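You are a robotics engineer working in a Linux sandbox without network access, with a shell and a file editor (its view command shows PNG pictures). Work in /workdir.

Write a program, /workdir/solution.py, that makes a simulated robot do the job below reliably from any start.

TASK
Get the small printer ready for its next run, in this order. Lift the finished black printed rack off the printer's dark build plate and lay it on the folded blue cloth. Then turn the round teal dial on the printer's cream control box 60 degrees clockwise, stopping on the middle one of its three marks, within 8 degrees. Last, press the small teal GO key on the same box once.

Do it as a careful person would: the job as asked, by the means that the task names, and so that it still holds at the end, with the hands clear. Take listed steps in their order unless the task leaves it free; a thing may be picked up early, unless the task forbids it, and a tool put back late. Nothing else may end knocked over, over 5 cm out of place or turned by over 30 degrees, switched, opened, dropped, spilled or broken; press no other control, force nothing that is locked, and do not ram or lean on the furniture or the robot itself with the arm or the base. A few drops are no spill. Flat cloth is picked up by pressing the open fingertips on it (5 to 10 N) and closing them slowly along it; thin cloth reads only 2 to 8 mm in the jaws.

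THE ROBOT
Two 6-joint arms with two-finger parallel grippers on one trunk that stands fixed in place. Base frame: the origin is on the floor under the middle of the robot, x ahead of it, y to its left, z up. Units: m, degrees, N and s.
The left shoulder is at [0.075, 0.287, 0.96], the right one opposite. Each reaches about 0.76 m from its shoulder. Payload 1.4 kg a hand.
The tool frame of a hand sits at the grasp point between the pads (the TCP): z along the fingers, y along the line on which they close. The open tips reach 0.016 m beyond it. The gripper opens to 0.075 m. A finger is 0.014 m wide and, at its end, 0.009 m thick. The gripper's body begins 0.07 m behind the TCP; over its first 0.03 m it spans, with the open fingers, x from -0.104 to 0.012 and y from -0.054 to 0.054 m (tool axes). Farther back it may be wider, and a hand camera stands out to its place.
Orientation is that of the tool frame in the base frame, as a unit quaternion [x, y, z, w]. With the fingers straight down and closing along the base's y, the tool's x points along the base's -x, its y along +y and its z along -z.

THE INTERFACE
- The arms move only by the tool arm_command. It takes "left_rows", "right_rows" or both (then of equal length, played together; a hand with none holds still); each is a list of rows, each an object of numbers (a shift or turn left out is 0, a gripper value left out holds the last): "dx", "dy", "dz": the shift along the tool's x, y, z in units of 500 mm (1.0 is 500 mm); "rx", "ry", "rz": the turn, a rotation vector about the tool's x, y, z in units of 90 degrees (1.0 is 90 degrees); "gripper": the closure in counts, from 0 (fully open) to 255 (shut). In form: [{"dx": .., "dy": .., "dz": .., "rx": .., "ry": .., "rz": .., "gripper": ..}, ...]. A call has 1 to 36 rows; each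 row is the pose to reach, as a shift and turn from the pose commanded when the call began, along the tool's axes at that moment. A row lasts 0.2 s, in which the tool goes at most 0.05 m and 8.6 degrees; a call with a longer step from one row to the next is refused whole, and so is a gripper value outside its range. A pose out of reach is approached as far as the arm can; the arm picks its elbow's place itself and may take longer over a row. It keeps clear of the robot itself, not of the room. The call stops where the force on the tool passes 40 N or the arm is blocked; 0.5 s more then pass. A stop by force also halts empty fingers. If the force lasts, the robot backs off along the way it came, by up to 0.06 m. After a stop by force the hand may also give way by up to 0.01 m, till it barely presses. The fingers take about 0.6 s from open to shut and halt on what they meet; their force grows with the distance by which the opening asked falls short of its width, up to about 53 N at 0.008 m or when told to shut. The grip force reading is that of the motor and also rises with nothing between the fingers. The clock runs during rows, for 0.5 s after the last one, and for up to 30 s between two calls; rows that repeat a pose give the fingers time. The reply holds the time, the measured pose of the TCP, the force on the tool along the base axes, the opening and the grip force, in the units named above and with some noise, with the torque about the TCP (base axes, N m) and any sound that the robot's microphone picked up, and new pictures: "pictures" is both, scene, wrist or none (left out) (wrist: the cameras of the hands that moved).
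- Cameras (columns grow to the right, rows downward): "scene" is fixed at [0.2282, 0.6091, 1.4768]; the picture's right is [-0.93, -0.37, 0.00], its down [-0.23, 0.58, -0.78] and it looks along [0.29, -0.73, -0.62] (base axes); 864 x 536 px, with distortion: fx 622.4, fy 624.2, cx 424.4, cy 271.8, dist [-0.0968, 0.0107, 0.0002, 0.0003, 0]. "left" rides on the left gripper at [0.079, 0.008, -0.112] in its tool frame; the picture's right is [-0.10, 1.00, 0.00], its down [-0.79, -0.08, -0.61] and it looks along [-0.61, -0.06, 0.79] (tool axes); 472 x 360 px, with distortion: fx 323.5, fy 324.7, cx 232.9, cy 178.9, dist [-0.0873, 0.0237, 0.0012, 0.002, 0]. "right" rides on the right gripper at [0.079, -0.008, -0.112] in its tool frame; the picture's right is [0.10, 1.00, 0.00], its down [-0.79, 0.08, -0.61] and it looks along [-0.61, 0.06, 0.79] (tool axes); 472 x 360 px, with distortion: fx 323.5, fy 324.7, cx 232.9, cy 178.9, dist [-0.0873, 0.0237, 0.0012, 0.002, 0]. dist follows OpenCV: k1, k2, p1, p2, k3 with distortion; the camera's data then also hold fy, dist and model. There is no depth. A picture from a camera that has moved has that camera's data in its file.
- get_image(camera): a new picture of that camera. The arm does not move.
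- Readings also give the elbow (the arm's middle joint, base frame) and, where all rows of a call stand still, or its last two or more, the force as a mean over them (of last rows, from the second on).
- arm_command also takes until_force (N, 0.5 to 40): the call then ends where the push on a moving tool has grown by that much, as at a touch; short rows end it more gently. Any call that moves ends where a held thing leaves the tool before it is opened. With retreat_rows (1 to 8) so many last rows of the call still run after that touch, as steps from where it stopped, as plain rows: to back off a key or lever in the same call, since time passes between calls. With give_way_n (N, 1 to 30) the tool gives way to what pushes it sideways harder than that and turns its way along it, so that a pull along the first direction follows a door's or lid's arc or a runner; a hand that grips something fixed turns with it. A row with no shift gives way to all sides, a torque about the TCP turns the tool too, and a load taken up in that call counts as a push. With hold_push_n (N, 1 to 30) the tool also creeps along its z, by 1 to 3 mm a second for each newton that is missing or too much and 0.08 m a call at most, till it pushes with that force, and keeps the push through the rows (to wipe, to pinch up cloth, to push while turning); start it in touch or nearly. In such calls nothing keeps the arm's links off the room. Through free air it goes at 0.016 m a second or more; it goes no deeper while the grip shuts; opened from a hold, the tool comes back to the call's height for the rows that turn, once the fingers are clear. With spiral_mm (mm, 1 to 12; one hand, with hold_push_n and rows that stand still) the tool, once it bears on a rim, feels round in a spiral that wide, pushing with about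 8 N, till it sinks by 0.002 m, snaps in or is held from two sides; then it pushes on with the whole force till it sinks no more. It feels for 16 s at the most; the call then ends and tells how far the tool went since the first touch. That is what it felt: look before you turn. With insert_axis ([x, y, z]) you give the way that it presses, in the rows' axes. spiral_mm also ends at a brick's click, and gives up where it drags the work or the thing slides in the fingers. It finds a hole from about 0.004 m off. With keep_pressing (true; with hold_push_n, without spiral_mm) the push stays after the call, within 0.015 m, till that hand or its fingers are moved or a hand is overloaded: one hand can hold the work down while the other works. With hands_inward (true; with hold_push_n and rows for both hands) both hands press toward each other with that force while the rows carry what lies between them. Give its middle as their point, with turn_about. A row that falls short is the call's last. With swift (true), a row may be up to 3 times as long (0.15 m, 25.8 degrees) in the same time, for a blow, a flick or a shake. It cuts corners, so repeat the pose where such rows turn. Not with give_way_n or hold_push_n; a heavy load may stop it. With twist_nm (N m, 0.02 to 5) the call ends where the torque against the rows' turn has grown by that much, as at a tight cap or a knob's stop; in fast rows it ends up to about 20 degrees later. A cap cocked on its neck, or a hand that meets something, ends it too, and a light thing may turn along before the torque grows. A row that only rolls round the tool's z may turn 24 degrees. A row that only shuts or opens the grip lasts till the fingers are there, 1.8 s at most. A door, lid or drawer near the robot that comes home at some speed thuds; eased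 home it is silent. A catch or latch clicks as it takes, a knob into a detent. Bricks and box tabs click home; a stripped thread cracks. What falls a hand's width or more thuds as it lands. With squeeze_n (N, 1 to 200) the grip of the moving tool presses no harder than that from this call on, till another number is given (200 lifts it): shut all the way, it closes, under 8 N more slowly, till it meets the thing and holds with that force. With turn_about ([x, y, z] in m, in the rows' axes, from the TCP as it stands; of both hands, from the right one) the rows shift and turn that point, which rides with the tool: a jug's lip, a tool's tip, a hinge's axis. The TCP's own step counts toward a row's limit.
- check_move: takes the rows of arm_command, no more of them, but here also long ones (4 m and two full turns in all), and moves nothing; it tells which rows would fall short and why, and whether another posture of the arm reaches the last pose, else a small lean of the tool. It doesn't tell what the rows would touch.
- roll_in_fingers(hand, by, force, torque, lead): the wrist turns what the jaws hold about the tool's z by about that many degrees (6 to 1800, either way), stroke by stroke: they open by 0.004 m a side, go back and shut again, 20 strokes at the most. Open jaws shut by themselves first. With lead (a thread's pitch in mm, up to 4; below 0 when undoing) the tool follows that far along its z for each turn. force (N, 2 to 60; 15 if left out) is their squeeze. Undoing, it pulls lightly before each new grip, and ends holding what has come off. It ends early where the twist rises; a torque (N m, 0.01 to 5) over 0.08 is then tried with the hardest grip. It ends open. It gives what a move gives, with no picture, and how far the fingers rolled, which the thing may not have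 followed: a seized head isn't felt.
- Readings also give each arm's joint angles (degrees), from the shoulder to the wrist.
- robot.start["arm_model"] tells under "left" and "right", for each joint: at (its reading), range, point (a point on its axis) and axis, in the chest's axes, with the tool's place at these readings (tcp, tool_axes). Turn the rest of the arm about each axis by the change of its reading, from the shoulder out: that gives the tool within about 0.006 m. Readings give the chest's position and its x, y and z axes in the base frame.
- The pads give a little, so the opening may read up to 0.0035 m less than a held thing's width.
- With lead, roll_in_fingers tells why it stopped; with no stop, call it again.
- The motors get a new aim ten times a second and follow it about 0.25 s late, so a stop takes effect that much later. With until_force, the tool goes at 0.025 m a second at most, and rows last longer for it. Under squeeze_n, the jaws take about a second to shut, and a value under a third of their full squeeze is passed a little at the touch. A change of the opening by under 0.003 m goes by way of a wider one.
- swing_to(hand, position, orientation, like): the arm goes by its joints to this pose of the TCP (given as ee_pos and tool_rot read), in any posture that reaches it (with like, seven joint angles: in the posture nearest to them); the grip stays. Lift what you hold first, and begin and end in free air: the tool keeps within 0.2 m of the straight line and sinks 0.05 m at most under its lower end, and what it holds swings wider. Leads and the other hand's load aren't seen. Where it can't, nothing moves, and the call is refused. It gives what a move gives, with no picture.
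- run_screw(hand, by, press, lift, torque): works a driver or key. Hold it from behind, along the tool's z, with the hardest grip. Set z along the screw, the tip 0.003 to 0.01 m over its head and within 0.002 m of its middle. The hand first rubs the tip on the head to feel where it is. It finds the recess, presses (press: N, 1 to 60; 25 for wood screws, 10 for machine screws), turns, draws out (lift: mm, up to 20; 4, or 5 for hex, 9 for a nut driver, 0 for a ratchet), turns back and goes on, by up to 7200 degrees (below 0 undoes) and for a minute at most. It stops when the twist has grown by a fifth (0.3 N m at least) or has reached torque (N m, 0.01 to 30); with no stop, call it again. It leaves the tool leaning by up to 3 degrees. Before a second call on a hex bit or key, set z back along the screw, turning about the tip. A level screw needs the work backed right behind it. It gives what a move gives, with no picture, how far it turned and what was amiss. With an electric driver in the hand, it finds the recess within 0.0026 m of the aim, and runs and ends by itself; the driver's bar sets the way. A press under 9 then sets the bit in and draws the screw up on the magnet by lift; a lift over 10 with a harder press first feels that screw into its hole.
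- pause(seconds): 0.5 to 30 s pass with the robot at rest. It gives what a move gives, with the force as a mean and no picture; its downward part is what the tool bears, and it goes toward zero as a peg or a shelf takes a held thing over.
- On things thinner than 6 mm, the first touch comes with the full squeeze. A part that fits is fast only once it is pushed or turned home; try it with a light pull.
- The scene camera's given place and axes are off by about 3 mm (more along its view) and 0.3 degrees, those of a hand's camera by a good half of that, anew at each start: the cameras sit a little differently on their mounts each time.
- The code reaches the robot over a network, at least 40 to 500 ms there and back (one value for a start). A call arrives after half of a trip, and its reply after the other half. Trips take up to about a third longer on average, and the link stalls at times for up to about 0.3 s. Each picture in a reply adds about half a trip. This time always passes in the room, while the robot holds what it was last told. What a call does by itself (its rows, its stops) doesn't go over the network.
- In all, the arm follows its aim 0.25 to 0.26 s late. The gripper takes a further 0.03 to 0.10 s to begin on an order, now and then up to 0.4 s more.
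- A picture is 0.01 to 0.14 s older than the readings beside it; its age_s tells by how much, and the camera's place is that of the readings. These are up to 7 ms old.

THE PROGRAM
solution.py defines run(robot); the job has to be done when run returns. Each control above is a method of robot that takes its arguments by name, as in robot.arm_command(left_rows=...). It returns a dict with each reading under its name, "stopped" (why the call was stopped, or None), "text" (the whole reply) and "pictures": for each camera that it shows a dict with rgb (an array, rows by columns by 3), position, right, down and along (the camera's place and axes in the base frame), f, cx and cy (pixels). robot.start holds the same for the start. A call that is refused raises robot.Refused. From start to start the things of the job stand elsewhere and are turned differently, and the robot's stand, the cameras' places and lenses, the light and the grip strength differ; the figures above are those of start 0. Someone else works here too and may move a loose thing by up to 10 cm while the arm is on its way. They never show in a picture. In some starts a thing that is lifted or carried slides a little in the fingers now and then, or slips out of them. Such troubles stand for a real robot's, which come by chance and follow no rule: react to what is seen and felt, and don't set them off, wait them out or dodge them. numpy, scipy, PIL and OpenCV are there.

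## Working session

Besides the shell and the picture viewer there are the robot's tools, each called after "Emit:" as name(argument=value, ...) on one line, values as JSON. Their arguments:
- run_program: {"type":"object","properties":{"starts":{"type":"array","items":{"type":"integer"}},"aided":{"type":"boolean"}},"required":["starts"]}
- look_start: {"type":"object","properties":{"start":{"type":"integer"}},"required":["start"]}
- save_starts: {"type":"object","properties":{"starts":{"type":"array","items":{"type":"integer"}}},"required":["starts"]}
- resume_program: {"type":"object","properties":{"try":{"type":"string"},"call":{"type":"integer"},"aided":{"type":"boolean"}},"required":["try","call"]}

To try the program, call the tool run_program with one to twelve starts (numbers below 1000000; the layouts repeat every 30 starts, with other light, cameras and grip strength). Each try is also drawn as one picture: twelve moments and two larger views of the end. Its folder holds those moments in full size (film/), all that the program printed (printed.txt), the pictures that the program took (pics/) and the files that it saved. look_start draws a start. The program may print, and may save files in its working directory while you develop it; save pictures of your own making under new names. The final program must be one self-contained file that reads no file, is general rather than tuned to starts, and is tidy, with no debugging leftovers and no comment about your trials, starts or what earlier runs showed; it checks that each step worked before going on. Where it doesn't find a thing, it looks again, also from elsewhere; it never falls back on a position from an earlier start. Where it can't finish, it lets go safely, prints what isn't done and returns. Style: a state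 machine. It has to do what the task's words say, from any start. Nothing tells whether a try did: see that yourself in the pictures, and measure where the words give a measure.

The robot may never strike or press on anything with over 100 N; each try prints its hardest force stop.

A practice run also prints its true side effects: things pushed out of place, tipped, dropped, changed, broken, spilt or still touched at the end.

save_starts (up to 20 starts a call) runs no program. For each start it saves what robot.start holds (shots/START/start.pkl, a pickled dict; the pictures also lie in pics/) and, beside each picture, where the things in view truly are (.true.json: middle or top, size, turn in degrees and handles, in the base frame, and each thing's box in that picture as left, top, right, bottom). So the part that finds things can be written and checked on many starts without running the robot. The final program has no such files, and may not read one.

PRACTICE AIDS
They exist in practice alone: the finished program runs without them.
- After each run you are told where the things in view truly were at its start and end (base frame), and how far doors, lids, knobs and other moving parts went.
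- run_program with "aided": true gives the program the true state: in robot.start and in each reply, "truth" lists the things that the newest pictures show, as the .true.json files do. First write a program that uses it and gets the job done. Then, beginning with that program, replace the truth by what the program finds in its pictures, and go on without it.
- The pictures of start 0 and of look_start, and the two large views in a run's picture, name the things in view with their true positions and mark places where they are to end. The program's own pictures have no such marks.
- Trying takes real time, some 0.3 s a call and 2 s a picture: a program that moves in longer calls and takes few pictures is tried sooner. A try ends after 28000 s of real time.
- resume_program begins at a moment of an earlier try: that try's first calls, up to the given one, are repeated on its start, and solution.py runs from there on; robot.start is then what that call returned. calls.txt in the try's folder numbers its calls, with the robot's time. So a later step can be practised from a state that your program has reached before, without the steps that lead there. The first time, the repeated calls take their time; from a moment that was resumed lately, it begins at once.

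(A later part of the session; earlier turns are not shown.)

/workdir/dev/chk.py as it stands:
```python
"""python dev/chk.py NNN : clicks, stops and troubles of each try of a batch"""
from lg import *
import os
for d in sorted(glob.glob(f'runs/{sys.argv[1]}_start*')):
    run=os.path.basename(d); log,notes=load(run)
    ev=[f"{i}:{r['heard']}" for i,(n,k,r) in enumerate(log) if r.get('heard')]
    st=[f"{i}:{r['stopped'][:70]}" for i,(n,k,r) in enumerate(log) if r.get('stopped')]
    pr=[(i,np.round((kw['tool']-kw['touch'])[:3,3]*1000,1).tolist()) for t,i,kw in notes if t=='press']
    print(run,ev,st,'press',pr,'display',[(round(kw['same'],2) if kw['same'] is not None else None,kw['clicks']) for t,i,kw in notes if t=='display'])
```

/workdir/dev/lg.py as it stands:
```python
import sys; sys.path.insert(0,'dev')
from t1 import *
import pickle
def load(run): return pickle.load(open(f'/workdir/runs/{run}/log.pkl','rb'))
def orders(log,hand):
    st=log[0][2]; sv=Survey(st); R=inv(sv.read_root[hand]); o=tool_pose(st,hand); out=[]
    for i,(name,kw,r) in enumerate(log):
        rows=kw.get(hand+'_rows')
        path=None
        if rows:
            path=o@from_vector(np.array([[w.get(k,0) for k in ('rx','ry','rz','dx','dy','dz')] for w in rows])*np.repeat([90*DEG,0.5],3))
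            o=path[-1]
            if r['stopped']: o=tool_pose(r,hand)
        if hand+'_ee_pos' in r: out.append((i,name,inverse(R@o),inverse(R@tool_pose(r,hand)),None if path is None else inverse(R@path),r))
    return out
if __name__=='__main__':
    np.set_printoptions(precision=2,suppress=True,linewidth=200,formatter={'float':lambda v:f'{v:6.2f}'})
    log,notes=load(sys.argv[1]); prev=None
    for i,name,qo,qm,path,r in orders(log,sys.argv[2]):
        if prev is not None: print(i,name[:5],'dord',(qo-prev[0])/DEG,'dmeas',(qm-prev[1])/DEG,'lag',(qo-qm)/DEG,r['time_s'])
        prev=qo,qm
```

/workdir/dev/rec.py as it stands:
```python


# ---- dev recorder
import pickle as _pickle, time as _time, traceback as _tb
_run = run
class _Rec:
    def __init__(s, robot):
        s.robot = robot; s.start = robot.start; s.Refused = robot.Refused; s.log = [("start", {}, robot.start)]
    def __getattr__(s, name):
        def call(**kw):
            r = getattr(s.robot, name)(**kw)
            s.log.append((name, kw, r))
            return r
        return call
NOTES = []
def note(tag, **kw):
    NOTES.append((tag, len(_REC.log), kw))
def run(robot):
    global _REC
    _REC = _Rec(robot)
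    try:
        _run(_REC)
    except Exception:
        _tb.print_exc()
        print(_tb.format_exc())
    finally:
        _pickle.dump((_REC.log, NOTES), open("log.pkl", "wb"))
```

Emit:
run_program(starts=[704,727,751,782,799,833,865,896,927,959,969,1004])

```text
start 704: the program ran to its end; ended at 183 s after 99 calls; force stops 0; side effects: none; picture: runs/055_start704/film.png
truly, at the start (base frame, m): printed tool rack middle [0.755, -0.063, 0.86], turned 45.0 degrees; folded cleaning cloth middle [0.393, 0.194, 0.77], turned 10.0 degrees; small printer dial middle [0.57, 0.017, 0.803], turned to 0.0 degrees (shut 0.0, open 120.0); go key middle [0.597, -0.023, 0.794], slid to -0.0 (shut 0.0, open 0.002); usb stick middle [0.403, 0.424, 0.764], turned -25.0 degrees; small printer feed tube middle [0.691, 0.157, 1.117]; small printer type key middle [0.62, -0.004, 0.805], slid to -0.0 (shut 0.0, open 0.002); crimson pla spool middle [0.59, 0.378, 0.81], turned -25.0 degrees
truly, at the end (base frame, m): printed tool rack middle [0.403, 0.196, 0.79], turned 54.0 degrees; folded cleaning cloth middle [0.393, 0.194, 0.77], turned 10.0 degrees; small printer dial middle [0.57, 0.017, 0.803], turned to 58.8 degrees (shut 0.0, open 120.0); go key middle [0.597, -0.023, 0.794], slid to -0.0 (shut 0.0, open 0.002); art brush middle [0.246, 0.571, 0.765], turned -43.0 degrees; marker pen middle [0.251, 0.605, 0.769], turned -48.0 degrees; printed enclosure middle [0.385, 0.555, 0.771], turned -45.0 degrees; usb stick middle [0.403, 0.424, 0.764], turned -25.0 degrees; printed plaque middle [0.302, 0.634, 0.767], turned -45.0 degrees; filler tin lid middle [0.165, 0.681, 0.762], turned -20.0 degrees; dryer dial middle [0.404, 0.634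, 0.784], turned to 0.0 degrees (shut 0.0, open 120.0); filler tin middle [0.233, 0.707, 0.771], turned -45.0 degrees; nozzle dish middle [0.463, 0.484, 0.767], turned 45.0 degrees; dryer start key middle [0.365, 0.683, 0.786], slid to -0.0 (shut 0.0, open 0.002); bench scale tare button middle [0.109, 0.738, 0.779], slid to -0.0 (shut 0.0, open 0.002); printed sensor case middle [0.509, 0.559, 0.768], turned -54.0 degrees
truly, parts that move: small printer dial turns from 0 (shut) to 120 (open) degrees: 0 at the start, 0 to 58.8 on the way, 58.8 at the end; go key slides from 0 (shut) to 2 (open) mm: -0 at the start, -0 to 1.8 on the way, -0 at the end; small printer type key slides from 0 (shut) to 2 (open) mm: -0 at the start, -0 to -0 on the way, -0 at the end; dryer dial turns from 0 (shut) to 120 (open) degrees: 0 at the start, 0 to 0 on the way, 0 at the end; dryer start key slides from 0 (shut) to 2 (open) mm: -0 at the start, -0 to -0 on the way, -0 at the end; bench scale tare button slides from 0 (shut) to 2 (open) mm: -0 at the start, -0 to -0 on the way, -0 at the end; small printer bed slides from 0 (shut) to 170 (open) mm: 0 at the start, 0 to 0 on the way, 0 at the end; small printer head slides from -15 (shut) to 210 (open) mm: 0 at the start, 0 to 0 on the way, 0 at the end
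The printer is ready.

start 727: the program ran to its end; ended at 175 s after 101 calls; force stops 0; side effects: none; picture: runs/055_start727/film.png
truly, at the start (base frame, m): printed tool rack middle [0.755, -0.063, 0.86], turned 45.0 degrees; folded cleaning cloth middle [0.442, 0.098, 0.77], turned 132.0 degrees; small printer dial middle [0.57, 0.017, 0.803], turned to 0.0 degrees (shut 0.0, open 120.0); go key middle [0.597, -0.023, 0.794], slid to -0.0 (shut 0.0, open 0.002); usb stick middle [0.403, 0.424, 0.764], turned -25.0 degrees; small printer feed tube middle [0.691, 0.157, 1.117]; small printer type key middle [0.62, -0.004, 0.805], slid to -0.0 (shut 0.0, open 0.002); crimson pla spool middle [0.59, 0.378, 0.81], turned -25.0 degrees; brass nozzle middle [0.454, 0.475, 0.769], turned -45.0 degrees; small printer spool turntable middle [0.59, 0.378, 0.778], turned to -0.0 degrees (shut 0.0, open 360.0)
truly, at the end (base frame, m): printed tool rack middle [0.441, 0.101, 0.79], turned 92.0 degrees; folded cleaning cloth middle [0.442, 0.098, 0.77], turned 132.0 degrees; small printer dial middle [0.57, 0.017, 0.803], turned to 58.9 degrees (shut 0.0, open 120.0); go key middle [0.597, -0.023, 0.794], slid to -0.0 (shut 0.0, open 0.002); art brush middle [0.246, 0.571, 0.765], turned -43.0 degrees; marker pen middle [0.251, 0.605, 0.769], turned -48.0 degrees; printed enclosure middle [0.385, 0.555, 0.771], turned -45.0 degrees; usb stick middle [0.403, 0.424, 0.764], turned -25.0 degrees; printed plaque middle [0.302, 0.634, 0.767], turned -45.0 degrees; brass nozzle middle [0.454, 0.475, 0.769], turned -45.0 degrees; filler tin lid middle [0.165, 0.681, 0.762], turned -20.0 degrees; dryer dial middle [0.404, 0.634, 0.784], turned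 to 0.0 degrees (shut 0.0, open 120.0); nozzle dish middle [0.463, 0.484, 0.767], turned 45.0 degrees; filler tin middle [0.233, 0.707, 0.771], turned -45.0 degrees; dryer start key middle [0.365, 0.683, 0.786], slid to -0.0 (shut 0.0, open 0.002); brass nozzle middle [0.471, 0.492, 0.769], turned -45.0 degrees
truly, parts that move: small printer dial turns from 0 (shut) to 120 (open) degrees: 0 at the start, 0 to 58.9 on the way, 58.9 at the end; go key slides from 0 (shut) to 2 (open) mm: -0 at the start, -0 to 1.3 on the way, -0 at the end; small printer type key slides from 0 (shut) to 2 (open) mm: -0 at the start, -0 to -0 on the way, -0 at the end; small printer spool turntable turns from 0 (shut) to 360 (open) degrees: -0 at the start, -0 to -0 on the way, -0 at the end; dryer dial turns from 0 (shut) to 120 (open) degrees: 0 at the start, 0 to 0 on the way, 0 at the end; dryer start key slides from 0 (shut) to 2 (open) mm: -0 at the start, -0 to -0 on the way, -0 at the end; small printer bed slides from 0 (shut) to 170 (open) mm: 0 at the start, 0 to 0.1 on the way, 0.1 at the end; small printer head slides from -15 (shut) to 210 (open) mm: 0 at the start, 0 to 0 on the way, 0 at the end
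The printer is ready.

start 751: the program ran to its end; ended at 193 s after 108 calls; force stops 0; side effects: none; picture: runs/055_start751/film.png
truly, at the start (base frame, m): printed tool rack middle [0.719, -0.098, 0.86], turned 45.0 degrees; folded cleaning cloth middle [0.341, 0.201, 0.77], turned 39.0 degrees; small printer dial middle [0.535, -0.018, 0.803], turned to 0.0 degrees (shut 0.0, open 120.0); go key middle [0.562, -0.059, 0.794], slid to -0.0 (shut 0.0, open 0.002); usb stick middle [0.368, 0.389, 0.764], turned -25.0 degrees; small printer feed tube middle [0.655, 0.122, 1.117]; small printer type key middle [0.585, -0.039, 0.805], slid to -0.0 (shut 0.0, open 0.002); crimson pla spool middle [0.555, 0.343, 0.81], turned -25.0 degrees
truly, at the end (base frame, m): printed tool rack middle [0.345, 0.208, 0.79], turned 60.0 degrees; folded cleaning cloth middle [0.341, 0.201, 0.77], turned 39.0 degrees; small printer dial middle [0.535, -0.018, 0.803], turned to 59.4 degrees (shut 0.0, open 120.0); go key middle [0.562, -0.059, 0.794], slid to -0.0 (shut 0.0, open 0.002); art brush middle [0.211, 0.536, 0.765], turned -43.0 degrees; marker pen middle [0.215, 0.569, 0.769], turned -48.0 degrees; printed enclosure middle [0.35, 0.52, 0.771], turned -45.0 degrees; printed plaque middle [0.266, 0.599, 0.767], turned -45.0 degrees; usb stick middle [0.368, 0.389, 0.764], turned -25.0 degrees; dryer dial middle [0.369, 0.598, 0.784], turned to 0.0 degrees (shut 0.0, open 120.0); brass nozzle middle [0.418, 0.44, 0.769], turned -45.0 degrees; dryer start key middle [0.329, 0.648, 0.786], slid to -0.0 (shut 0.0, open 0.002); filler tin lid middle [0.129, 0.646, 0.762], turned -20.0 degrees; nozzle dish middle [0.428, 0.449, 0.767],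 turned 45.0 degrees; filler tin middle [0.198, 0.672, 0.771], turned -45.0 degrees; brass nozzle middle [0.435, 0.457, 0.769], turned -45.0 degrees
truly, parts that move: small printer dial turns from 0 (shut) to 120 (open) degrees: 0 at the start, 0 to 59.4 on the way, 59.4 at the end; go key slides from 0 (shut) to 2 (open) mm: -0 at the start, -0 to 1.3 on the way, -0 at the end; small printer type key slides from 0 (shut) to 2 (open) mm: -0 at the start, -0 to -0 on the way, -0 at the end; dryer dial turns from 0 (shut) to 120 (open) degrees: 0 at the start, 0 to 0 on the way, 0 at the end; dryer start key slides from 0 (shut) to 2 (open) mm: -0 at the start, -0 to -0 on the way, -0 at the end; small printer head slides from -15 (shut) to 210 (open) mm: 0 at the start, 0 to 0 on the way, 0 at the end; small printer bed slides from 0 (shut) to 170 (open) mm: 0 at the start, 0 to 0.1 on the way, 0.1 at the end; small printer beam slides from -80 (shut) to 80 (open) mm: 0 at the start, 0 to 0 on the way, 0 at the end
The printer is ready.

start 782: the program ran to its end; ended at 200 s after 109 calls; force stops 0; side effects: none; picture: runs/055_start782/film.png
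truly, at the start (base frame, m): printed tool rack middle [0.755, -0.134, 0.86], turned 45.0 degrees; folded cleaning cloth middle [0.384, 0.159, 0.77], turned 16.0 degrees; small printer dial middle [0.57, -0.053, 0.803], turned to 0.0 degrees (shut 0.0, open 120.0); go key middle [0.597, -0.094, 0.794], slid to -0.0 (shut 0.0, open 0.002); usb stick middle [0.403, 0.354, 0.764], turned -25.0 degrees; small printer type key middle [0.62, -0.074, 0.805], slid to -0.0 (shut 0.0, open 0.002); small printer feed tube middle [0.691, 0.087, 1.117]
truly, at the end (base frame, m): printed tool rack middle [0.39, 0.165, 0.79], turned 53.0 degrees; folded cleaning cloth middle [0.384, 0.159, 0.77], turned 16.0 degrees; small printer dial middle [0.57, -0.053, 0.803], turned to 59.2 degrees (shut 0.0, open 120.0); go key middle [0.597, -0.094, 0.794], slid to -0.0 (shut 0.0, open 0.002); art brush middle [0.246, 0.501, 0.765], turned -43.0 degrees; marker pen middle [0.251, 0.534, 0.769], turned -48.0 degrees; printed plaque middle [0.302, 0.564, 0.767], turned -45.0 degrees; printed enclosure middle [0.385, 0.485, 0.771], turned -45.0 degrees; filler tin lid middle [0.165, 0.61, 0.762], turned -20.0 degrees; filler tin middle [0.233, 0.636, 0.771], turned -45.0 degrees; dryer start key middle [0.365, 0.612, 0.786], slid to -0.0 (shut 0.0, open 0.002); dryer dial middle [0.404, 0.563, 0.784], turned to 0.0 degrees (shut 0.0, open 120.0); bench scale tare button middle [0.109, 0.668, 0.779], slid to -0.0 (shut 0.0, open 0.002); usb stick middle [0.403, 0.354, 0.764], turned -25.0 degrees; nozzle dish middle [0.463, 0.414, 0.767], turned 45.0 degrees; dryer lid middle [0.442, 0.712, 0.884], turned to -0.0 degrees (shut 0.0, open 95.0)
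truly, parts that move: small printer dial turns from 0 (shut) to 120 (open) degrees: 0 at the start, 0 to 59.2 on the way, 59.2 at the end; go key slides from 0 (shut) to 2 (open) mm: -0 at the start, -0 to 2 on the way, -0 at the end; small printer type key slides from 0 (shut) to 2 (open) mm: -0 at the start, -0 to -0 on the way, -0 at the end; dryer start key slides from 0 (shut) to 2 (open) mm: -0 at the start, -0 to -0 on the way, -0 at the end; dryer dial turns from 0 (shut) to 120 (open) degrees: 0 at the start, 0 to 0 on the way, 0 at the end; bench scale tare button slides from 0 (shut) to 2 (open) mm: -0 at the start, -0 to -0 on the way, -0 at the end; dryer lid turns from 0 (shut) to 95 (open) degrees: -0 at the start, -0 to -0 on the way, -0 at the end; small printer head slides from -15 (shut) to 210 (open) mm: 0 at the start, 0 to 0 on the way, 0 at the end
The printer is ready.

start 799: the program ran to its end; ended at 208 s after 108 calls; force stops 0; side effects: none; picture: runs/055_start799/film.png
truly, at the start (base frame, m): printed tool rack middle [0.573, -0.253, 0.86], turned 174.0 degrees; folded cleaning cloth middle [0.493, 0.288, 0.77], turned 125.0 degrees; small printer dial middle [0.515, 0.059, 0.803], turned to 0.0 degrees (shut 0.0, open 120.0); go key middle [0.506, 0.011, 0.794], slid to -0.0 (shut 0.0, open 0.002); small printer type key middle [0.536, 0.009, 0.805], slid to -0.0 (shut 0.0, open 0.002); large printer cord middle [0.59, -0.389, 0.717]
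truly, at the end (base frame, m): printed tool rack middle [0.497, 0.29, 0.79], turned -144.0 degrees; folded cleaning cloth middle [0.493, 0.288, 0.77], turned 125.0 degrees; small printer dial middle [0.515, 0.059, 0.803], turned to 59.8 degrees (shut 0.0, open 120.0); go key middle [0.506, 0.011, 0.794], slid to -0.0 (shut 0.0, open 0.002)
truly, parts that move: small printer dial turns from 0 (shut) to 120 (open) degrees: 0 at the start, 0 to 59.8 on the way, 59.8 at the end; go key slides from 0 (shut) to 2 (open) mm: -0 at the start, -0 to 1.5 on the way, -0 at the end; small printer type key slides from 0 (shut) to 2 (open) mm: -0 at the start, -0 to -0 on the way, -0 at the end; small printer bed slides from 0 (shut) to 170 (open) mm: 0 at the start, 0 to 0 on the way, 0 at the end; small printer head slides from -15 (shut) to 210 (open) mm: 0 at the start, 0 to 0 on the way, 0 at the end; small printer power switch turns from -12 (shut) to 12 (open) degrees: 12 at the start, 12 to 12 on the way, 12 at the end; small printer beam slides from -80 (shut) to 80 (open) mm: 0 at the start, 0 to 0 on the way, 0 at the end; small printer spool turntable turns from 0 (shut) to 360 (open) degrees: -0 at the start, -0 to -0 on the way, -0 at the end
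The printer is ready.

start 833: the program ran to its end; ended at 297 s after 139 calls; force stops 0; side effects: none; picture: runs/055_start833/film.png
truly, at the start (base frame, m): printed tool rack middle [0.649, -0.098, 0.86], turned 45.0 degrees; folded cleaning cloth middle [0.254, 0.18, 0.77], turned 72.0 degrees; small printer dial middle [0.464, -0.018, 0.803], turned to 0.0 degrees (shut 0.0, open 120.0); go key middle [0.491, -0.059, 0.794], slid to -0.0 (shut 0.0, open 0.002); small printer feed tube middle [0.585, 0.122, 1.117]; small printer type key middle [0.514, -0.039, 0.805], slid to -0.0 (shut 0.0, open 0.002); crimson pla spool middle [0.484, 0.343, 0.81], turned -25.0 degrees; small printer power switch middle [0.629, 0.152, 0.85], turned to 12.0 degrees (shut -12.0, open 12.0); small printer head cable middle [0.661, 0.102, 1.186]; slate build plate middle [0.685, -0.108, 0.849], turned -45.0 degrees; small printer bed middle [0.681, -0.106, 0.837], slid to 0.0 (shut 0.0, open 0.17)
truly, at the end (base frame, m): printed tool rack middle [0.255, 0.186, 0.79], turned 115.0 degrees; folded cleaning cloth middle [0.254, 0.18, 0.77], turned 72.0 degrees; small printer dial middle [0.464, -0.018, 0.803], turned to 58.7 degrees (shut 0.0, open 120.0); go key middle [0.491, -0.059, 0.794], slid to -0.0 (shut 0.0, open 0.002)
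truly, parts that move: small printer dial turns from 0 (shut) to 120 (open) degrees: 0 at the start, 0 to 58.7 on the way, 58.7 at the end; go key slides from 0 (shut) to 2 (open) mm: -0 at the start, -0 to 2 on the way, -0 at the end; small printer type key slides from 0 (shut) to 2 (open) mm: -0 at the start, -0 to -0 on the way, -0 at the end; small printer power switch turns from -12 (shut) to 12 (open) degrees: 12 at the start, 12 to 12 on the way, 12 at the end; small printer bed slides from 0 (shut) to 170 (open) mm: 0 at the start, 0 to 0 on the way, 0 at the end; small printer beam slides from -80 (shut) to 80 (open) mm: 0 at the start, 0 to 0 on the way, 0 at the end; small printer head slides from -15 (shut) to 210 (open) mm: 0 at the start, 0 to 0 on the way, 0 at the end; dryer lid turns from 0 (shut) to 95 (open) degrees: -0 at the start, -0 to -0 on the way, -0 at the end
The printer is ready.

start 865: the program ran to its end; ended at 217 s after 113 calls; force stops 0; side effects: none; picture: runs/055_start865/film.png
truly, at the start (base frame, m): printed tool rack middle [0.709, -0.18, 0.86], turned -36.0 degrees; folded cleaning cloth middle [0.418, 0.098, 0.77], turned -87.0 degrees; small printer dial middle [0.535, -0.018, 0.803], turned to 0.0 degrees (shut 0.0, open 120.0); go key middle [0.562, -0.059, 0.794], slid to -0.0 (shut 0.0, open 0.002); usb stick middle [0.368, 0.389, 0.764], turned -25.0 degrees; small printer feed tube middle [0.655, 0.122, 1.117]; small printer type key middle [0.585, -0.039, 0.805], slid to -0.0 (shut 0.0, open 0.002); crimson pla spool middle [0.555, 0.343, 0.81], turned -25.0 degrees
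truly, at the end (base frame, m): printed tool rack middle [0.423, 0.104, 0.79], turned 45.0 degrees; folded cleaning cloth middle [0.42, 0.101, 0.77], turned -86.0 degrees; small printer dial middle [0.535, -0.018, 0.803], turned to 59.8 degrees (shut 0.0, open 120.0); go key middle [0.562, -0.059, 0.794], slid to -0.0 (shut 0.0, open 0.002); art brush middle [0.211, 0.536, 0.765], turned -43.0 degrees; marker pen middle [0.215, 0.569, 0.769], turned -48.0 degrees; printed enclosure middle [0.35, 0.52, 0.771], turned -45.0 degrees; usb stick middle [0.368, 0.389, 0.764], turned -25.0 degrees; printed plaque middle [0.266, 0.599, 0.767], turned -45.0 degrees; dryer dial middle [0.369, 0.598, 0.784], turned to 0.0 degrees (shut 0.0, open 120.0); brass nozzle middle [0.418, 0.44, 0.769], turned -45.0 degrees; dryer start key middle [0.329, 0.648, 0.786], slid to -0.0 (shut 0.0, open 0.002); nozzle dish middle [0.428, 0.449, 0.767], turned 45.0 degrees; filler tin lid middle [0.129, 0.646, 0.762], turned -20.0 degrees; filler tin middle [0.198, 0.672, 0.771], turned -45.0 degrees; printed sensor case middle [0.474, 0.523, 0.768], turned -54.0 degrees
truly, parts that move: small printer dial turns from 0 (shut) to 120 (open) degrees: 0 at the start, 0 to 59.9 on the way, 59.8 at the end; go key slides from 0 (shut) to 2 (open) mm: -0 at the start, -0 to 1.4 on the way, -0 at the end; small printer type key slides from 0 (shut) to 2 (open) mm: -0 at the start, -0 to -0 on the way, -0 at the end; dryer dial turns from 0 (shut) to 120 (open) degrees: 0 at the start, 0 to 0 on the way, 0 at the end; dryer start key slides from 0 (shut) to 2 (open) mm: -0 at the start, -0 to -0 on the way, -0 at the end; dryer lid turns from 0 (shut) to 95 (open) degrees: -0 at the start, -0 to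 -0 on the way, -0 at the end; small printer head slides from -15 (shut) to 210 (open) mm: 0 at the start, 0 to 0 on the way, 0 at the end; small printer power switch turns from -12 (shut) to 12 (open) degrees: 12 at the start, 12 to 12 on the way, 12 at the end
The printer is ready.

start 896: the program ran to its end; ended at 302 s after 141 calls; force stops 0; side effects: none; picture: runs/055_start896/film.png
truly, at the start (base frame, m): printed tool rack middle [0.662, -0.211, 0.86], turned 142.0 degrees; folded cleaning cloth middle [0.392, 0.071, 0.77], turned -153.0 degrees; small printer dial middle [0.535, -0.089, 0.803], turned to 0.0 degrees (shut 0.0, open 120.0); go key middle [0.562, -0.129, 0.794], slid to -0.0 (shut 0.0, open 0.002); usb stick middle [0.368, 0.318, 0.764], turned -25.0 degrees; brass nozzle middle [0.419, 0.369, 0.769], turned -45.0 degrees; printed enclosure middle [0.35, 0.449, 0.771], turned -45.0 degrees; nozzle dish middle [0.428, 0.378, 0.767], turned 45.0 degrees; brass nozzle middle [0.436, 0.386, 0.769], turned -45.0 degrees; art brush middle [0.211, 0.465, 0.765], turned -43.0 degrees; crimson pla spool middle [0.555, 0.272, 0.81], turned -25.0 degrees; marker pen middle [0.216, 0.499, 0.769], turned -48.0 degrees; dryer dial middle [0.369, 0.528, 0.784], turned to 0.0 degrees (shut 0.0, open 120.0); printed sensor case middle [0.474, 0.453, 0.768], turned -54.0 degrees; printed plaque middle [0.267, 0.528, 0.767], turned -45.0 degrees; dryer start key middle [0.33, 0.577, 0.786], slid to -0.0 (shut 0.0, open 0.002)
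truly, at the end (base frame, m): printed tool rack middle [0.398, 0.066, 0.79], turned 147.0 degrees; folded cleaning cloth middle [0.392, 0.071, 0.77], turned -153.0 degrees; small printer dial middle [0.535, -0.089, 0.803], turned to 59.7 degrees (shut 0.0, open 120.0); go key middle [0.562, -0.129, 0.794], slid to -0.0 (shut 0.0, open 0.002); marker pen middle [0.216, 0.499, 0.769], turned -48.0 degrees; art brush middle [0.211, 0.465, 0.765], turned -43.0 degrees; printed plaque middle [0.267, 0.528, 0.767], turned -45.0 degrees; filler tin middle [0.198, 0.601, 0.771], turned -45.0 degrees; dryer start key middle [0.33, 0.577, 0.786], slid to -0.0 (shut 0.0, open 0.002); printed enclosure middle [0.35, 0.449, 0.771], turned -45.0 degrees; filler tin lid middle [0.129, 0.575, 0.762], turned -20.0 degrees; dryer dial middle [0.369, 0.528, 0.784], turned to 0.0 degrees (shut 0.0, open 120.0); dryer lid middle [0.407, 0.676, 0.884], turned to -0.0 degrees (shut 0.0, open 95.0); bench scale tare button middle [0.074, 0.632, 0.779], slid to -0.0 (shut 0.0, open 0.002); usb stick middle [0.368, 0.318, 0.764], turned -25.0 degrees; brass nozzle middle [0.419, 0.369, 0.769], turned -45.0 degrees
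truly, parts that move: small printer dial turns from 0 (shut) to 120 (open) degrees: 0 at the start, 0 to 59.7 on the way, 59.7 at the end; go key slides from 0 (shut) to 2 (open) mm: -0 at the start, -0 to 2 on the way, -0 at the end; dryer dial turns from 0 (shut) to 120 (open) degrees: 0 at the start, 0 to 0 on the way, 0 at the end; dryer start key slides from 0 (shut) to 2 (open) mm: -0 at the start, -0 to -0 on the way, -0 at the end; dryer lid turns from 0 (shut) to 95 (open) degrees: -0 at the start, -0 to -0 on the way, -0 at the end; bench scale tare button slides from 0 (shut) to 2 (open) mm: -0 at the start, -0 to -0 on the way, -0 at the end; small printer type key slides from 0 (shut) to 2 (open) mm: -0 at the start, -0 to -0 on the way, -0 at the end; small printer bed slides from 0 (shut) to 170 (open) mm: 0 at the start, 0 to 4.4 on the way, 4.4 at the end
lay_rack: the rack has slipped out
find_things: the right arm was stopped: stopped in row 1 (right hand): the held thing left the tool; the commanded pose is now the measured one
The printer is ready.

start 927: the program ran to its end; ended at 213 s after 114 calls; force stops 0; side effects: none; picture: runs/055_start927/film.png
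truly, at the start (base frame, m): printed tool rack middle [0.755, -0.134, 0.86], turned 45.0 degrees; folded cleaning cloth middle [0.357, 0.179, 0.77], turned -49.0 degrees; small printer dial middle [0.57, -0.053, 0.803], turned to 0.0 degrees (shut 0.0, open 120.0); go key middle [0.597, -0.094, 0.794], slid to -0.0 (shut 0.0, open 0.002); usb stick middle [0.403, 0.354, 0.764], turned -25.0 degrees; brass nozzle middle [0.454, 0.405, 0.769], turned -45.0 degrees; printed enclosure middle [0.385, 0.485, 0.771], turned -45.0 degrees; nozzle dish middle [0.463, 0.414, 0.767], turned 45.0 degrees; art brush middle [0.246, 0.501, 0.765], turned -43.0 degrees; brass nozzle middle [0.471, 0.422, 0.769], turned -45.0 degrees; marker pen middle [0.251, 0.534, 0.769], turned -48.0 degrees; crimson pla spool middle [0.59, 0.308, 0.81], turned -25.0 degrees; printed plaque middle [0.302, 0.564, 0.767], turned -45.0 degrees; dryer dial middle [0.404, 0.563, 0.784], turned to 0.0 degrees (shut 0.0, open 120.0); printed sensor case middle [0.509, 0.488, 0.768], turned -54.0 degrees; dryer start key middle [0.365, 0.612, 0.786], slid to -0.0 (shut 0.0, open 0.002)
truly, at the end (base frame, m): printed tool rack middle [0.366, 0.184, 0.79], turned 46.0 degrees; folded cleaning cloth middle [0.357, 0.179, 0.77], turned -49.0 degrees; small printer dial middle [0.57, -0.053, 0.803], turned to 58.3 degrees (shut 0.0, open 120.0); go key middle [0.597, -0.094, 0.794], slid to -0.0 (shut 0.0, open 0.002); art brush middle [0.246, 0.501, 0.765], turned -43.0 degrees; marker pen middle [0.251, 0.534, 0.769], turned -48.0 degrees; printed plaque middle [0.302, 0.564, 0.767], turned -45.0 degrees; filler tin lid middle [0.165, 0.61, 0.762], turned -20.0 degrees; printed enclosure middle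 [0.385, 0.485, 0.771], turned -45.0 degrees; filler tin middle [0.233, 0.636, 0.771], turned -45.0 degrees; dryer start key middle [0.365, 0.612, 0.786], slid to -0.0 (shut 0.0, open 0.002); dryer dial middle [0.404, 0.563, 0.784], turned to 0.0 degrees (shut 0.0, open 120.0); usb stick middle [0.403, 0.354, 0.764], turned -25.0 degrees; brass nozzle middle [0.454, 0.405, 0.769], turned -45.0 degrees; dryer lid middle [0.442, 0.712, 0.884], turned to -0.0 degrees (shut 0.0, open 95.0); brass nozzle middle [0.471, 0.422, 0.769], turned -45.0 degrees
truly, parts that move: small printer dial turns from 0 (shut) to 120 (open) degrees: 0 at the start, 0 to 58.3 on the way, 58.3 at the end; go key slides from 0 (shut) to 2 (open) mm: -0 at the start, -0 to 2 on the way, -0 at the end; dryer dial turns from 0 (shut) to 120 (open) degrees: 0 at the start, 0 to 0 on the way, 0 at the end; dryer start key slides from 0 (shut) to 2 (open) mm: -0 at the start, -0 to -0 on the way, -0 at the end; dryer lid turns from 0 (shut) to 95 (open) degrees: -0 at the start, -0 to -0 on the way, -0 at the end; small printer type key slides from 0 (shut) to 2 (open) mm: -0 at the start, -0 to -0 on the way, -0 at the end; small printer head slides from -15 (shut) to 210 (open) mm: 0 at the start, 0 to 0 on the way, 0 at the end; small printer bed slides from 0 (shut) to 170 (open) mm: 0 at the start, 0 to 0.1 on the way, 0.1 at the end
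The printer is ready.

start 959: the program ran to its end; ended at 189 s after 105 calls; force stops 0; side effects: none; picture: runs/055_start959/film.png
truly, at the start (base frame, m): printed tool rack middle [0.684, -0.063, 0.86], turned 45.0 degrees; folded cleaning cloth middle [0.338, 0.173, 0.77], turned 165.0 degrees; small printer dial middle [0.499, 0.017, 0.803], turned to 0.0 degrees (shut 0.0, open 120.0); go key middle [0.527, -0.023, 0.794], slid to -0.0 (shut 0.0, open 0.002); small printer feed tube middle [0.62, 0.157, 1.117]; small printer type key middle [0.549, -0.004, 0.805], slid to -0.0 (shut 0.0, open 0.002); usb stick middle [0.332, 0.424, 0.764], turned -25.0 degrees; crimson pla spool middle [0.52, 0.378, 0.81], turned -25.0 degrees
truly, at the end (base frame, m): printed tool rack middle [0.344, 0.179, 0.79], turned 46.0 degrees; folded cleaning cloth middle [0.338, 0.173, 0.77], turned 165.0 degrees; small printer dial middle [0.499, 0.017, 0.803], turned to 59.3 degrees (shut 0.0, open 120.0); go key middle [0.527, -0.023, 0.794], slid to -0.0 (shut 0.0, open 0.002); usb stick middle [0.332, 0.424, 0.764], turned -25.0 degrees; printed enclosure middle [0.315, 0.555, 0.771], turned -45.0 degrees; art brush middle [0.175, 0.571, 0.765], turned -43.0 degrees; marker pen middle [0.18, 0.605, 0.769], turned -48.0 degrees; nozzle dish middle [0.392, 0.484, 0.767], turned 45.0 degrees; printed plaque middle [0.231, 0.634, 0.767], turned -45.0 degrees; dryer dial middle [0.334, 0.634, 0.784], turned to 0.0 degrees (shut 0.0, open 120.0); dryer start key middle [0.294, 0.683, 0.786], slid to -0.0 (shut 0.0, open 0.002); printed sensor case middle [0.438, 0.559, 0.768], turned -54.0 degrees; filler tin middle [0.163, 0.707, 0.771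], turned -45.0 degrees; crimson pla spool middle [0.52, 0.378, 0.81], turned -25.0 degrees; filler tin lid middle [0.094, 0.681, 0.762], turned -20.0 degrees
truly, parts that move: small printer dial turns from 0 (shut) to 120 (open) degrees: 0 at the start, 0 to 59.3 on the way, 59.3 at the end; go key slides from 0 (shut) to 2 (open) mm: -0 at the start, -0 to 1.8 on the way, -0 at the end; small printer type key slides from 0 (shut) to 2 (open) mm: -0 at the start, -0 to -0 on the way, -0 at the end; dryer dial turns from 0 (shut) to 120 (open) degrees: 0 at the start, 0 to 0 on the way, 0 at the end; dryer start key slides from 0 (shut) to 2 (open) mm: -0 at the start, -0 to -0 on the way, -0 at the end; small printer head slides from -15 (shut) to 210 (open) mm: 0 at the start, 0 to 0 on the way, 0 at the end; small printer bed slides from 0 (shut) to 170 (open) mm: 0 at the start, 0 to 0.1 on the way, 0.1 at the end; small printer beam slides from -80 (shut) to 80 (open) mm: 0 at the start, 0 to 0 on the way, 0 at the end
The printer is ready.

start 969: the program ran to its end; ended at 198 s after 118 calls; force stops 0; side effects: none; picture: runs/055_start969/film.png
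truly, at the start (base frame, m): printed tool rack middle [0.719, -0.099, 0.86], turned 45.0 degrees; folded cleaning cloth middle [0.344, 0.174, 0.77], turned -6.0 degrees; small printer dial middle [0.535, -0.018, 0.803], turned to 0.0 degrees (shut 0.0, open 120.0); go key middle [0.562, -0.059, 0.794], slid to -0.0 (shut 0.0, open 0.002); small printer type key middle [0.585, -0.039, 0.805], slid to -0.0 (shut 0.0, open 0.002); small printer feed tube middle [0.655, 0.122, 1.117]; usb stick middle [0.368, 0.389, 0.764], turned -25.0 degrees
truly, at the end (base frame, m): printed tool rack middle [0.353, 0.178, 0.79], turned 39.0 degrees; folded cleaning cloth middle [0.344, 0.174, 0.77], turned -6.0 degrees; small printer dial middle [0.535, -0.018, 0.803], turned to 59.0 degrees (shut 0.0, open 120.0); go key middle [0.562, -0.059, 0.794], slid to -0.0 (shut 0.0, open 0.002); art brush middle [0.211, 0.536, 0.765], turned -43.0 degrees; marker pen middle [0.216, 0.569, 0.769], turned -48.0 degrees; printed enclosure middle [0.35, 0.52, 0.771], turned -45.0 degrees; printed plaque middle [0.267, 0.599, 0.767], turned -45.0 degrees; usb stick middle [0.368, 0.389, 0.764], turned -25.0 degrees; dryer dial middle [0.369, 0.598, 0.784], turned to 0.0 degrees (shut 0.0, open 120.0); dryer start key middle [0.33, 0.648, 0.786], slid to -0.0 (shut 0.0, open 0.002); filler tin middle [0.198, 0.672, 0.771], turned -45.0 degrees; filler tin lid middle [0.129, 0.646, 0.762], turned -20.0 degrees; nozzle dish middle [0.428, 0.449, 0.767], turned 45.0 degrees; printed sensor case middle [0.474, 0.523, 0.768], turned -54.0 degrees; dryer lid middle [0.407, 0.747, 0.884], turned to -0.0 degrees (shut 0.0, open 95.0)
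truly, parts that move: small printer dial turns from 0 (shut) to 120 (open) degrees: 0 at the start, 0 to 59 on the way, 59 at the end; go key slides from 0 (shut) to 2 (open) mm: -0 at the start, -0 to 2 on the way, -0 at the end; small printer type key slides from 0 (shut) to 2 (open) mm: -0 at the start, -0 to -0 on the way, -0 at the end; dryer dial turns from 0 (shut) to 120 (open) degrees: 0 at the start, 0 to 0 on the way, 0 at the end; dryer start key slides from 0 (shut) to 2 (open) mm: -0 at the start, -0 to -0 on the way, -0 at the end; dryer lid turns from 0 (shut) to 95 (open) degrees: -0 at the start, -0 to -0 on the way, -0 at the end; small printer head slides from -15 (shut) to 210 (open) mm: 0 at the start, 0 to 0 on the way, 0 at the end; small printer bed slides from 0 (shut) to 170 (open) mm: 0 at the start, 0 to 0.1 on the way, 0.1 at the end
The printer is ready.

start 1004: the program ran to its end; ended at 180 s after 107 calls; force stops 0; side effects: none; picture: runs/055_start1004/film.png
truly, at the start (base frame, m): printed tool rack middle [0.755, -0.063, 0.86], turned 45.0 degrees; folded cleaning cloth middle [0.393, 0.194, 0.77], turned 10.0 degrees; small printer dial middle [0.57, 0.017, 0.803], turned to 0.0 degrees (shut 0.0, open 120.0); go key middle [0.597, -0.023, 0.794], slid to -0.0 (shut 0.0, open 0.002); usb stick middle [0.403, 0.424, 0.764], turned -25.0 degrees; small printer feed tube middle [0.691, 0.157, 1.117]; small printer type key middle [0.62, -0.004, 0.805], slid to -0.0 (shut 0.0, open 0.002); crimson pla spool middle [0.59, 0.378, 0.81], turned -25.0 degrees
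truly, at the end (base frame, m): printed tool rack middle [0.406, 0.197, 0.79], turned 55.0 degrees; folded cleaning cloth middle [0.393, 0.194, 0.77], turned 10.0 degrees; small printer dial middle [0.57, 0.017, 0.803], turned to 59.6 degrees (shut 0.0, open 120.0); go key middle [0.597, -0.023, 0.794], slid to -0.0 (shut 0.0, open 0.002); art brush middle [0.246, 0.571, 0.765], turned -43.0 degrees; marker pen middle [0.251, 0.605, 0.769], turned -48.0 degrees; usb stick middle [0.403, 0.424, 0.764], turned -25.0 degrees; printed plaque middle [0.302, 0.634, 0.767], turned -45.0 degrees; filler tin lid middle [0.165, 0.681, 0.762], turned -20.0 degrees; filler tin middle [0.233, 0.707, 0.771], turned -45.0 degrees; nozzle dish middle [0.463, 0.484, 0.767], turned 45.0 degrees; dryer start key middle [0.365, 0.683, 0.786], slid to -0.0 (shut 0.0, open 0.002); bench scale tare button middle [0.109, 0.738, 0.779], slid to -0.0 (shut 0.0, open 0.002); printed sensor case middle [0.509, 0.559, 0.768], turned -54.0 degrees; dryer lid middle [0.443, 0.782, 0.884], turned to -0.0 degrees (shut 0.0, open 95.0); glue stick middle [0.534, 0.64, 0.808], turned -45.0 degrees
truly, parts that move: small printer dial turns from 0 (shut) to 120 (open) degrees: 0 at the start, 0 to 59.6 on the way, 59.6 at the end; go key slides from 0 (shut) to 2 (open) mm: -0 at the start, -0 to 1.9 on the way, -0 at the end; small printer type key slides from 0 (shut) to 2 (open) mm: -0 at the start, -0 to -0 on the way, -0 at the end; dryer start key slides from 0 (shut) to 2 (open) mm: -0 at the start, -0 to -0 on the way, -0 at the end; bench scale tare button slides from 0 (shut) to 2 (open) mm: -0 at the start, -0 to -0 on the way, -0 at the end; dryer lid turns from 0 (shut) to 95 (open) degrees: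 -0 at the start, -0 to -0 on the way, -0 at the end; small printer bed slides from 0 (shut) to 170 (open) mm: 0 at the start, 0 to 0 on the way, 0 at the end; small printer head slides from -15 (shut) to 210 (open) mm: 0 at the start, 0 to 0 on the way, 0 at the end
The printer is ready.
```

```bash
cd /workdir && python dev/chk.py 055
```

```text
055_start1004 ['80:click', '100:click'] [] press [(101, [2.9, 0.7, 1.5])] display [(np.float32(0.29), 1)]
055_start704 ['69:click', '89:click'] [] press [(90, [2.5, -0.3, 1.8])] display [(np.float32(0.25), 1)]
055_start727 ['74:click', '94:click'] [] press [(95, [2.6, -0.5, 2.7])] display [(np.float32(0.27), 1)]
055_start751 ['76:click', '98:click'] [] press [(99, [0.8, -0.6, -0.3])] display [(np.float32(0.28), 1)]
055_start782 ['78:click', '102:click'] [] press [(103, [5.2, -0.8, 0.9])] display [(np.float32(0.31), 1)]
055_start799 ['77:click', '98:click'] [] press [(99, [2.7, -0.4, 0.9])] display [(np.float32(0.29), 1)]
055_start833 ['109:click', '129:click'] [] press [(130, [5.6, 0.1, 2.2])] display [(np.float32(0.2), 1)]
055_start865 ['79:click', '103:click'] [] press [(104, [2.3, -1.4, 1.2])] display [(np.float32(0.3), 1)]
055_start896 ['110:click', '134:click'] ['46:stopped in row 1 (right hand): the held thing left the tool; the comma'] press [(135, [1.5, -0.1, 0.8])] display [(np.float32(0.28), 1)]
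055_start927 ['80:click', '107:click'] [] press [(108, [3.2, -1.0, -0.1])] display [(np.float32(0.28), 1)]
055_start959 ['78:click', '98:click'] [] press [(99, [6.3, -0.6, 2.7])] display [(np.float32(0.27), 1)]
055_start969 ['88:click', '111:click'] [] press [(112, [4.2, -0.9, 0.1])] display [(np.float32(0.28), 1)]
```

```bash
cd /workdir; ls dev/src; wc -l dev/src/*.py; cat dev/final.sh; cat dev/b.sh
```

```text
10_head.py
20_models.py
30_kin.py
40_vision.py
45_things.py
50_survey.py
60_arm.py
70_plans.py
80_job.py
  114 dev/src/10_head.py
   79 dev/src/20_models.py
   97 dev/src/30_kin.py
  225 dev/src/40_vision.py
  184 dev/src/45_things.py
   85 dev/src/50_survey.py
  308 dev/src/60_arm.py
  176 dev/src/70_plans.py
  433 dev/src/80_job.py
 1701 total
cd /workdir; cat dev/src/*.py | grep -v "^ *note(" > solution.py; python -c "import ast;ast.parse(open(\"solution.py\").read())"
cd /workdir; cat dev/src/*.py dev/rec.py > solution.py; python -c "import ast;ast.parse(open(\"solution.py\").read())"
```

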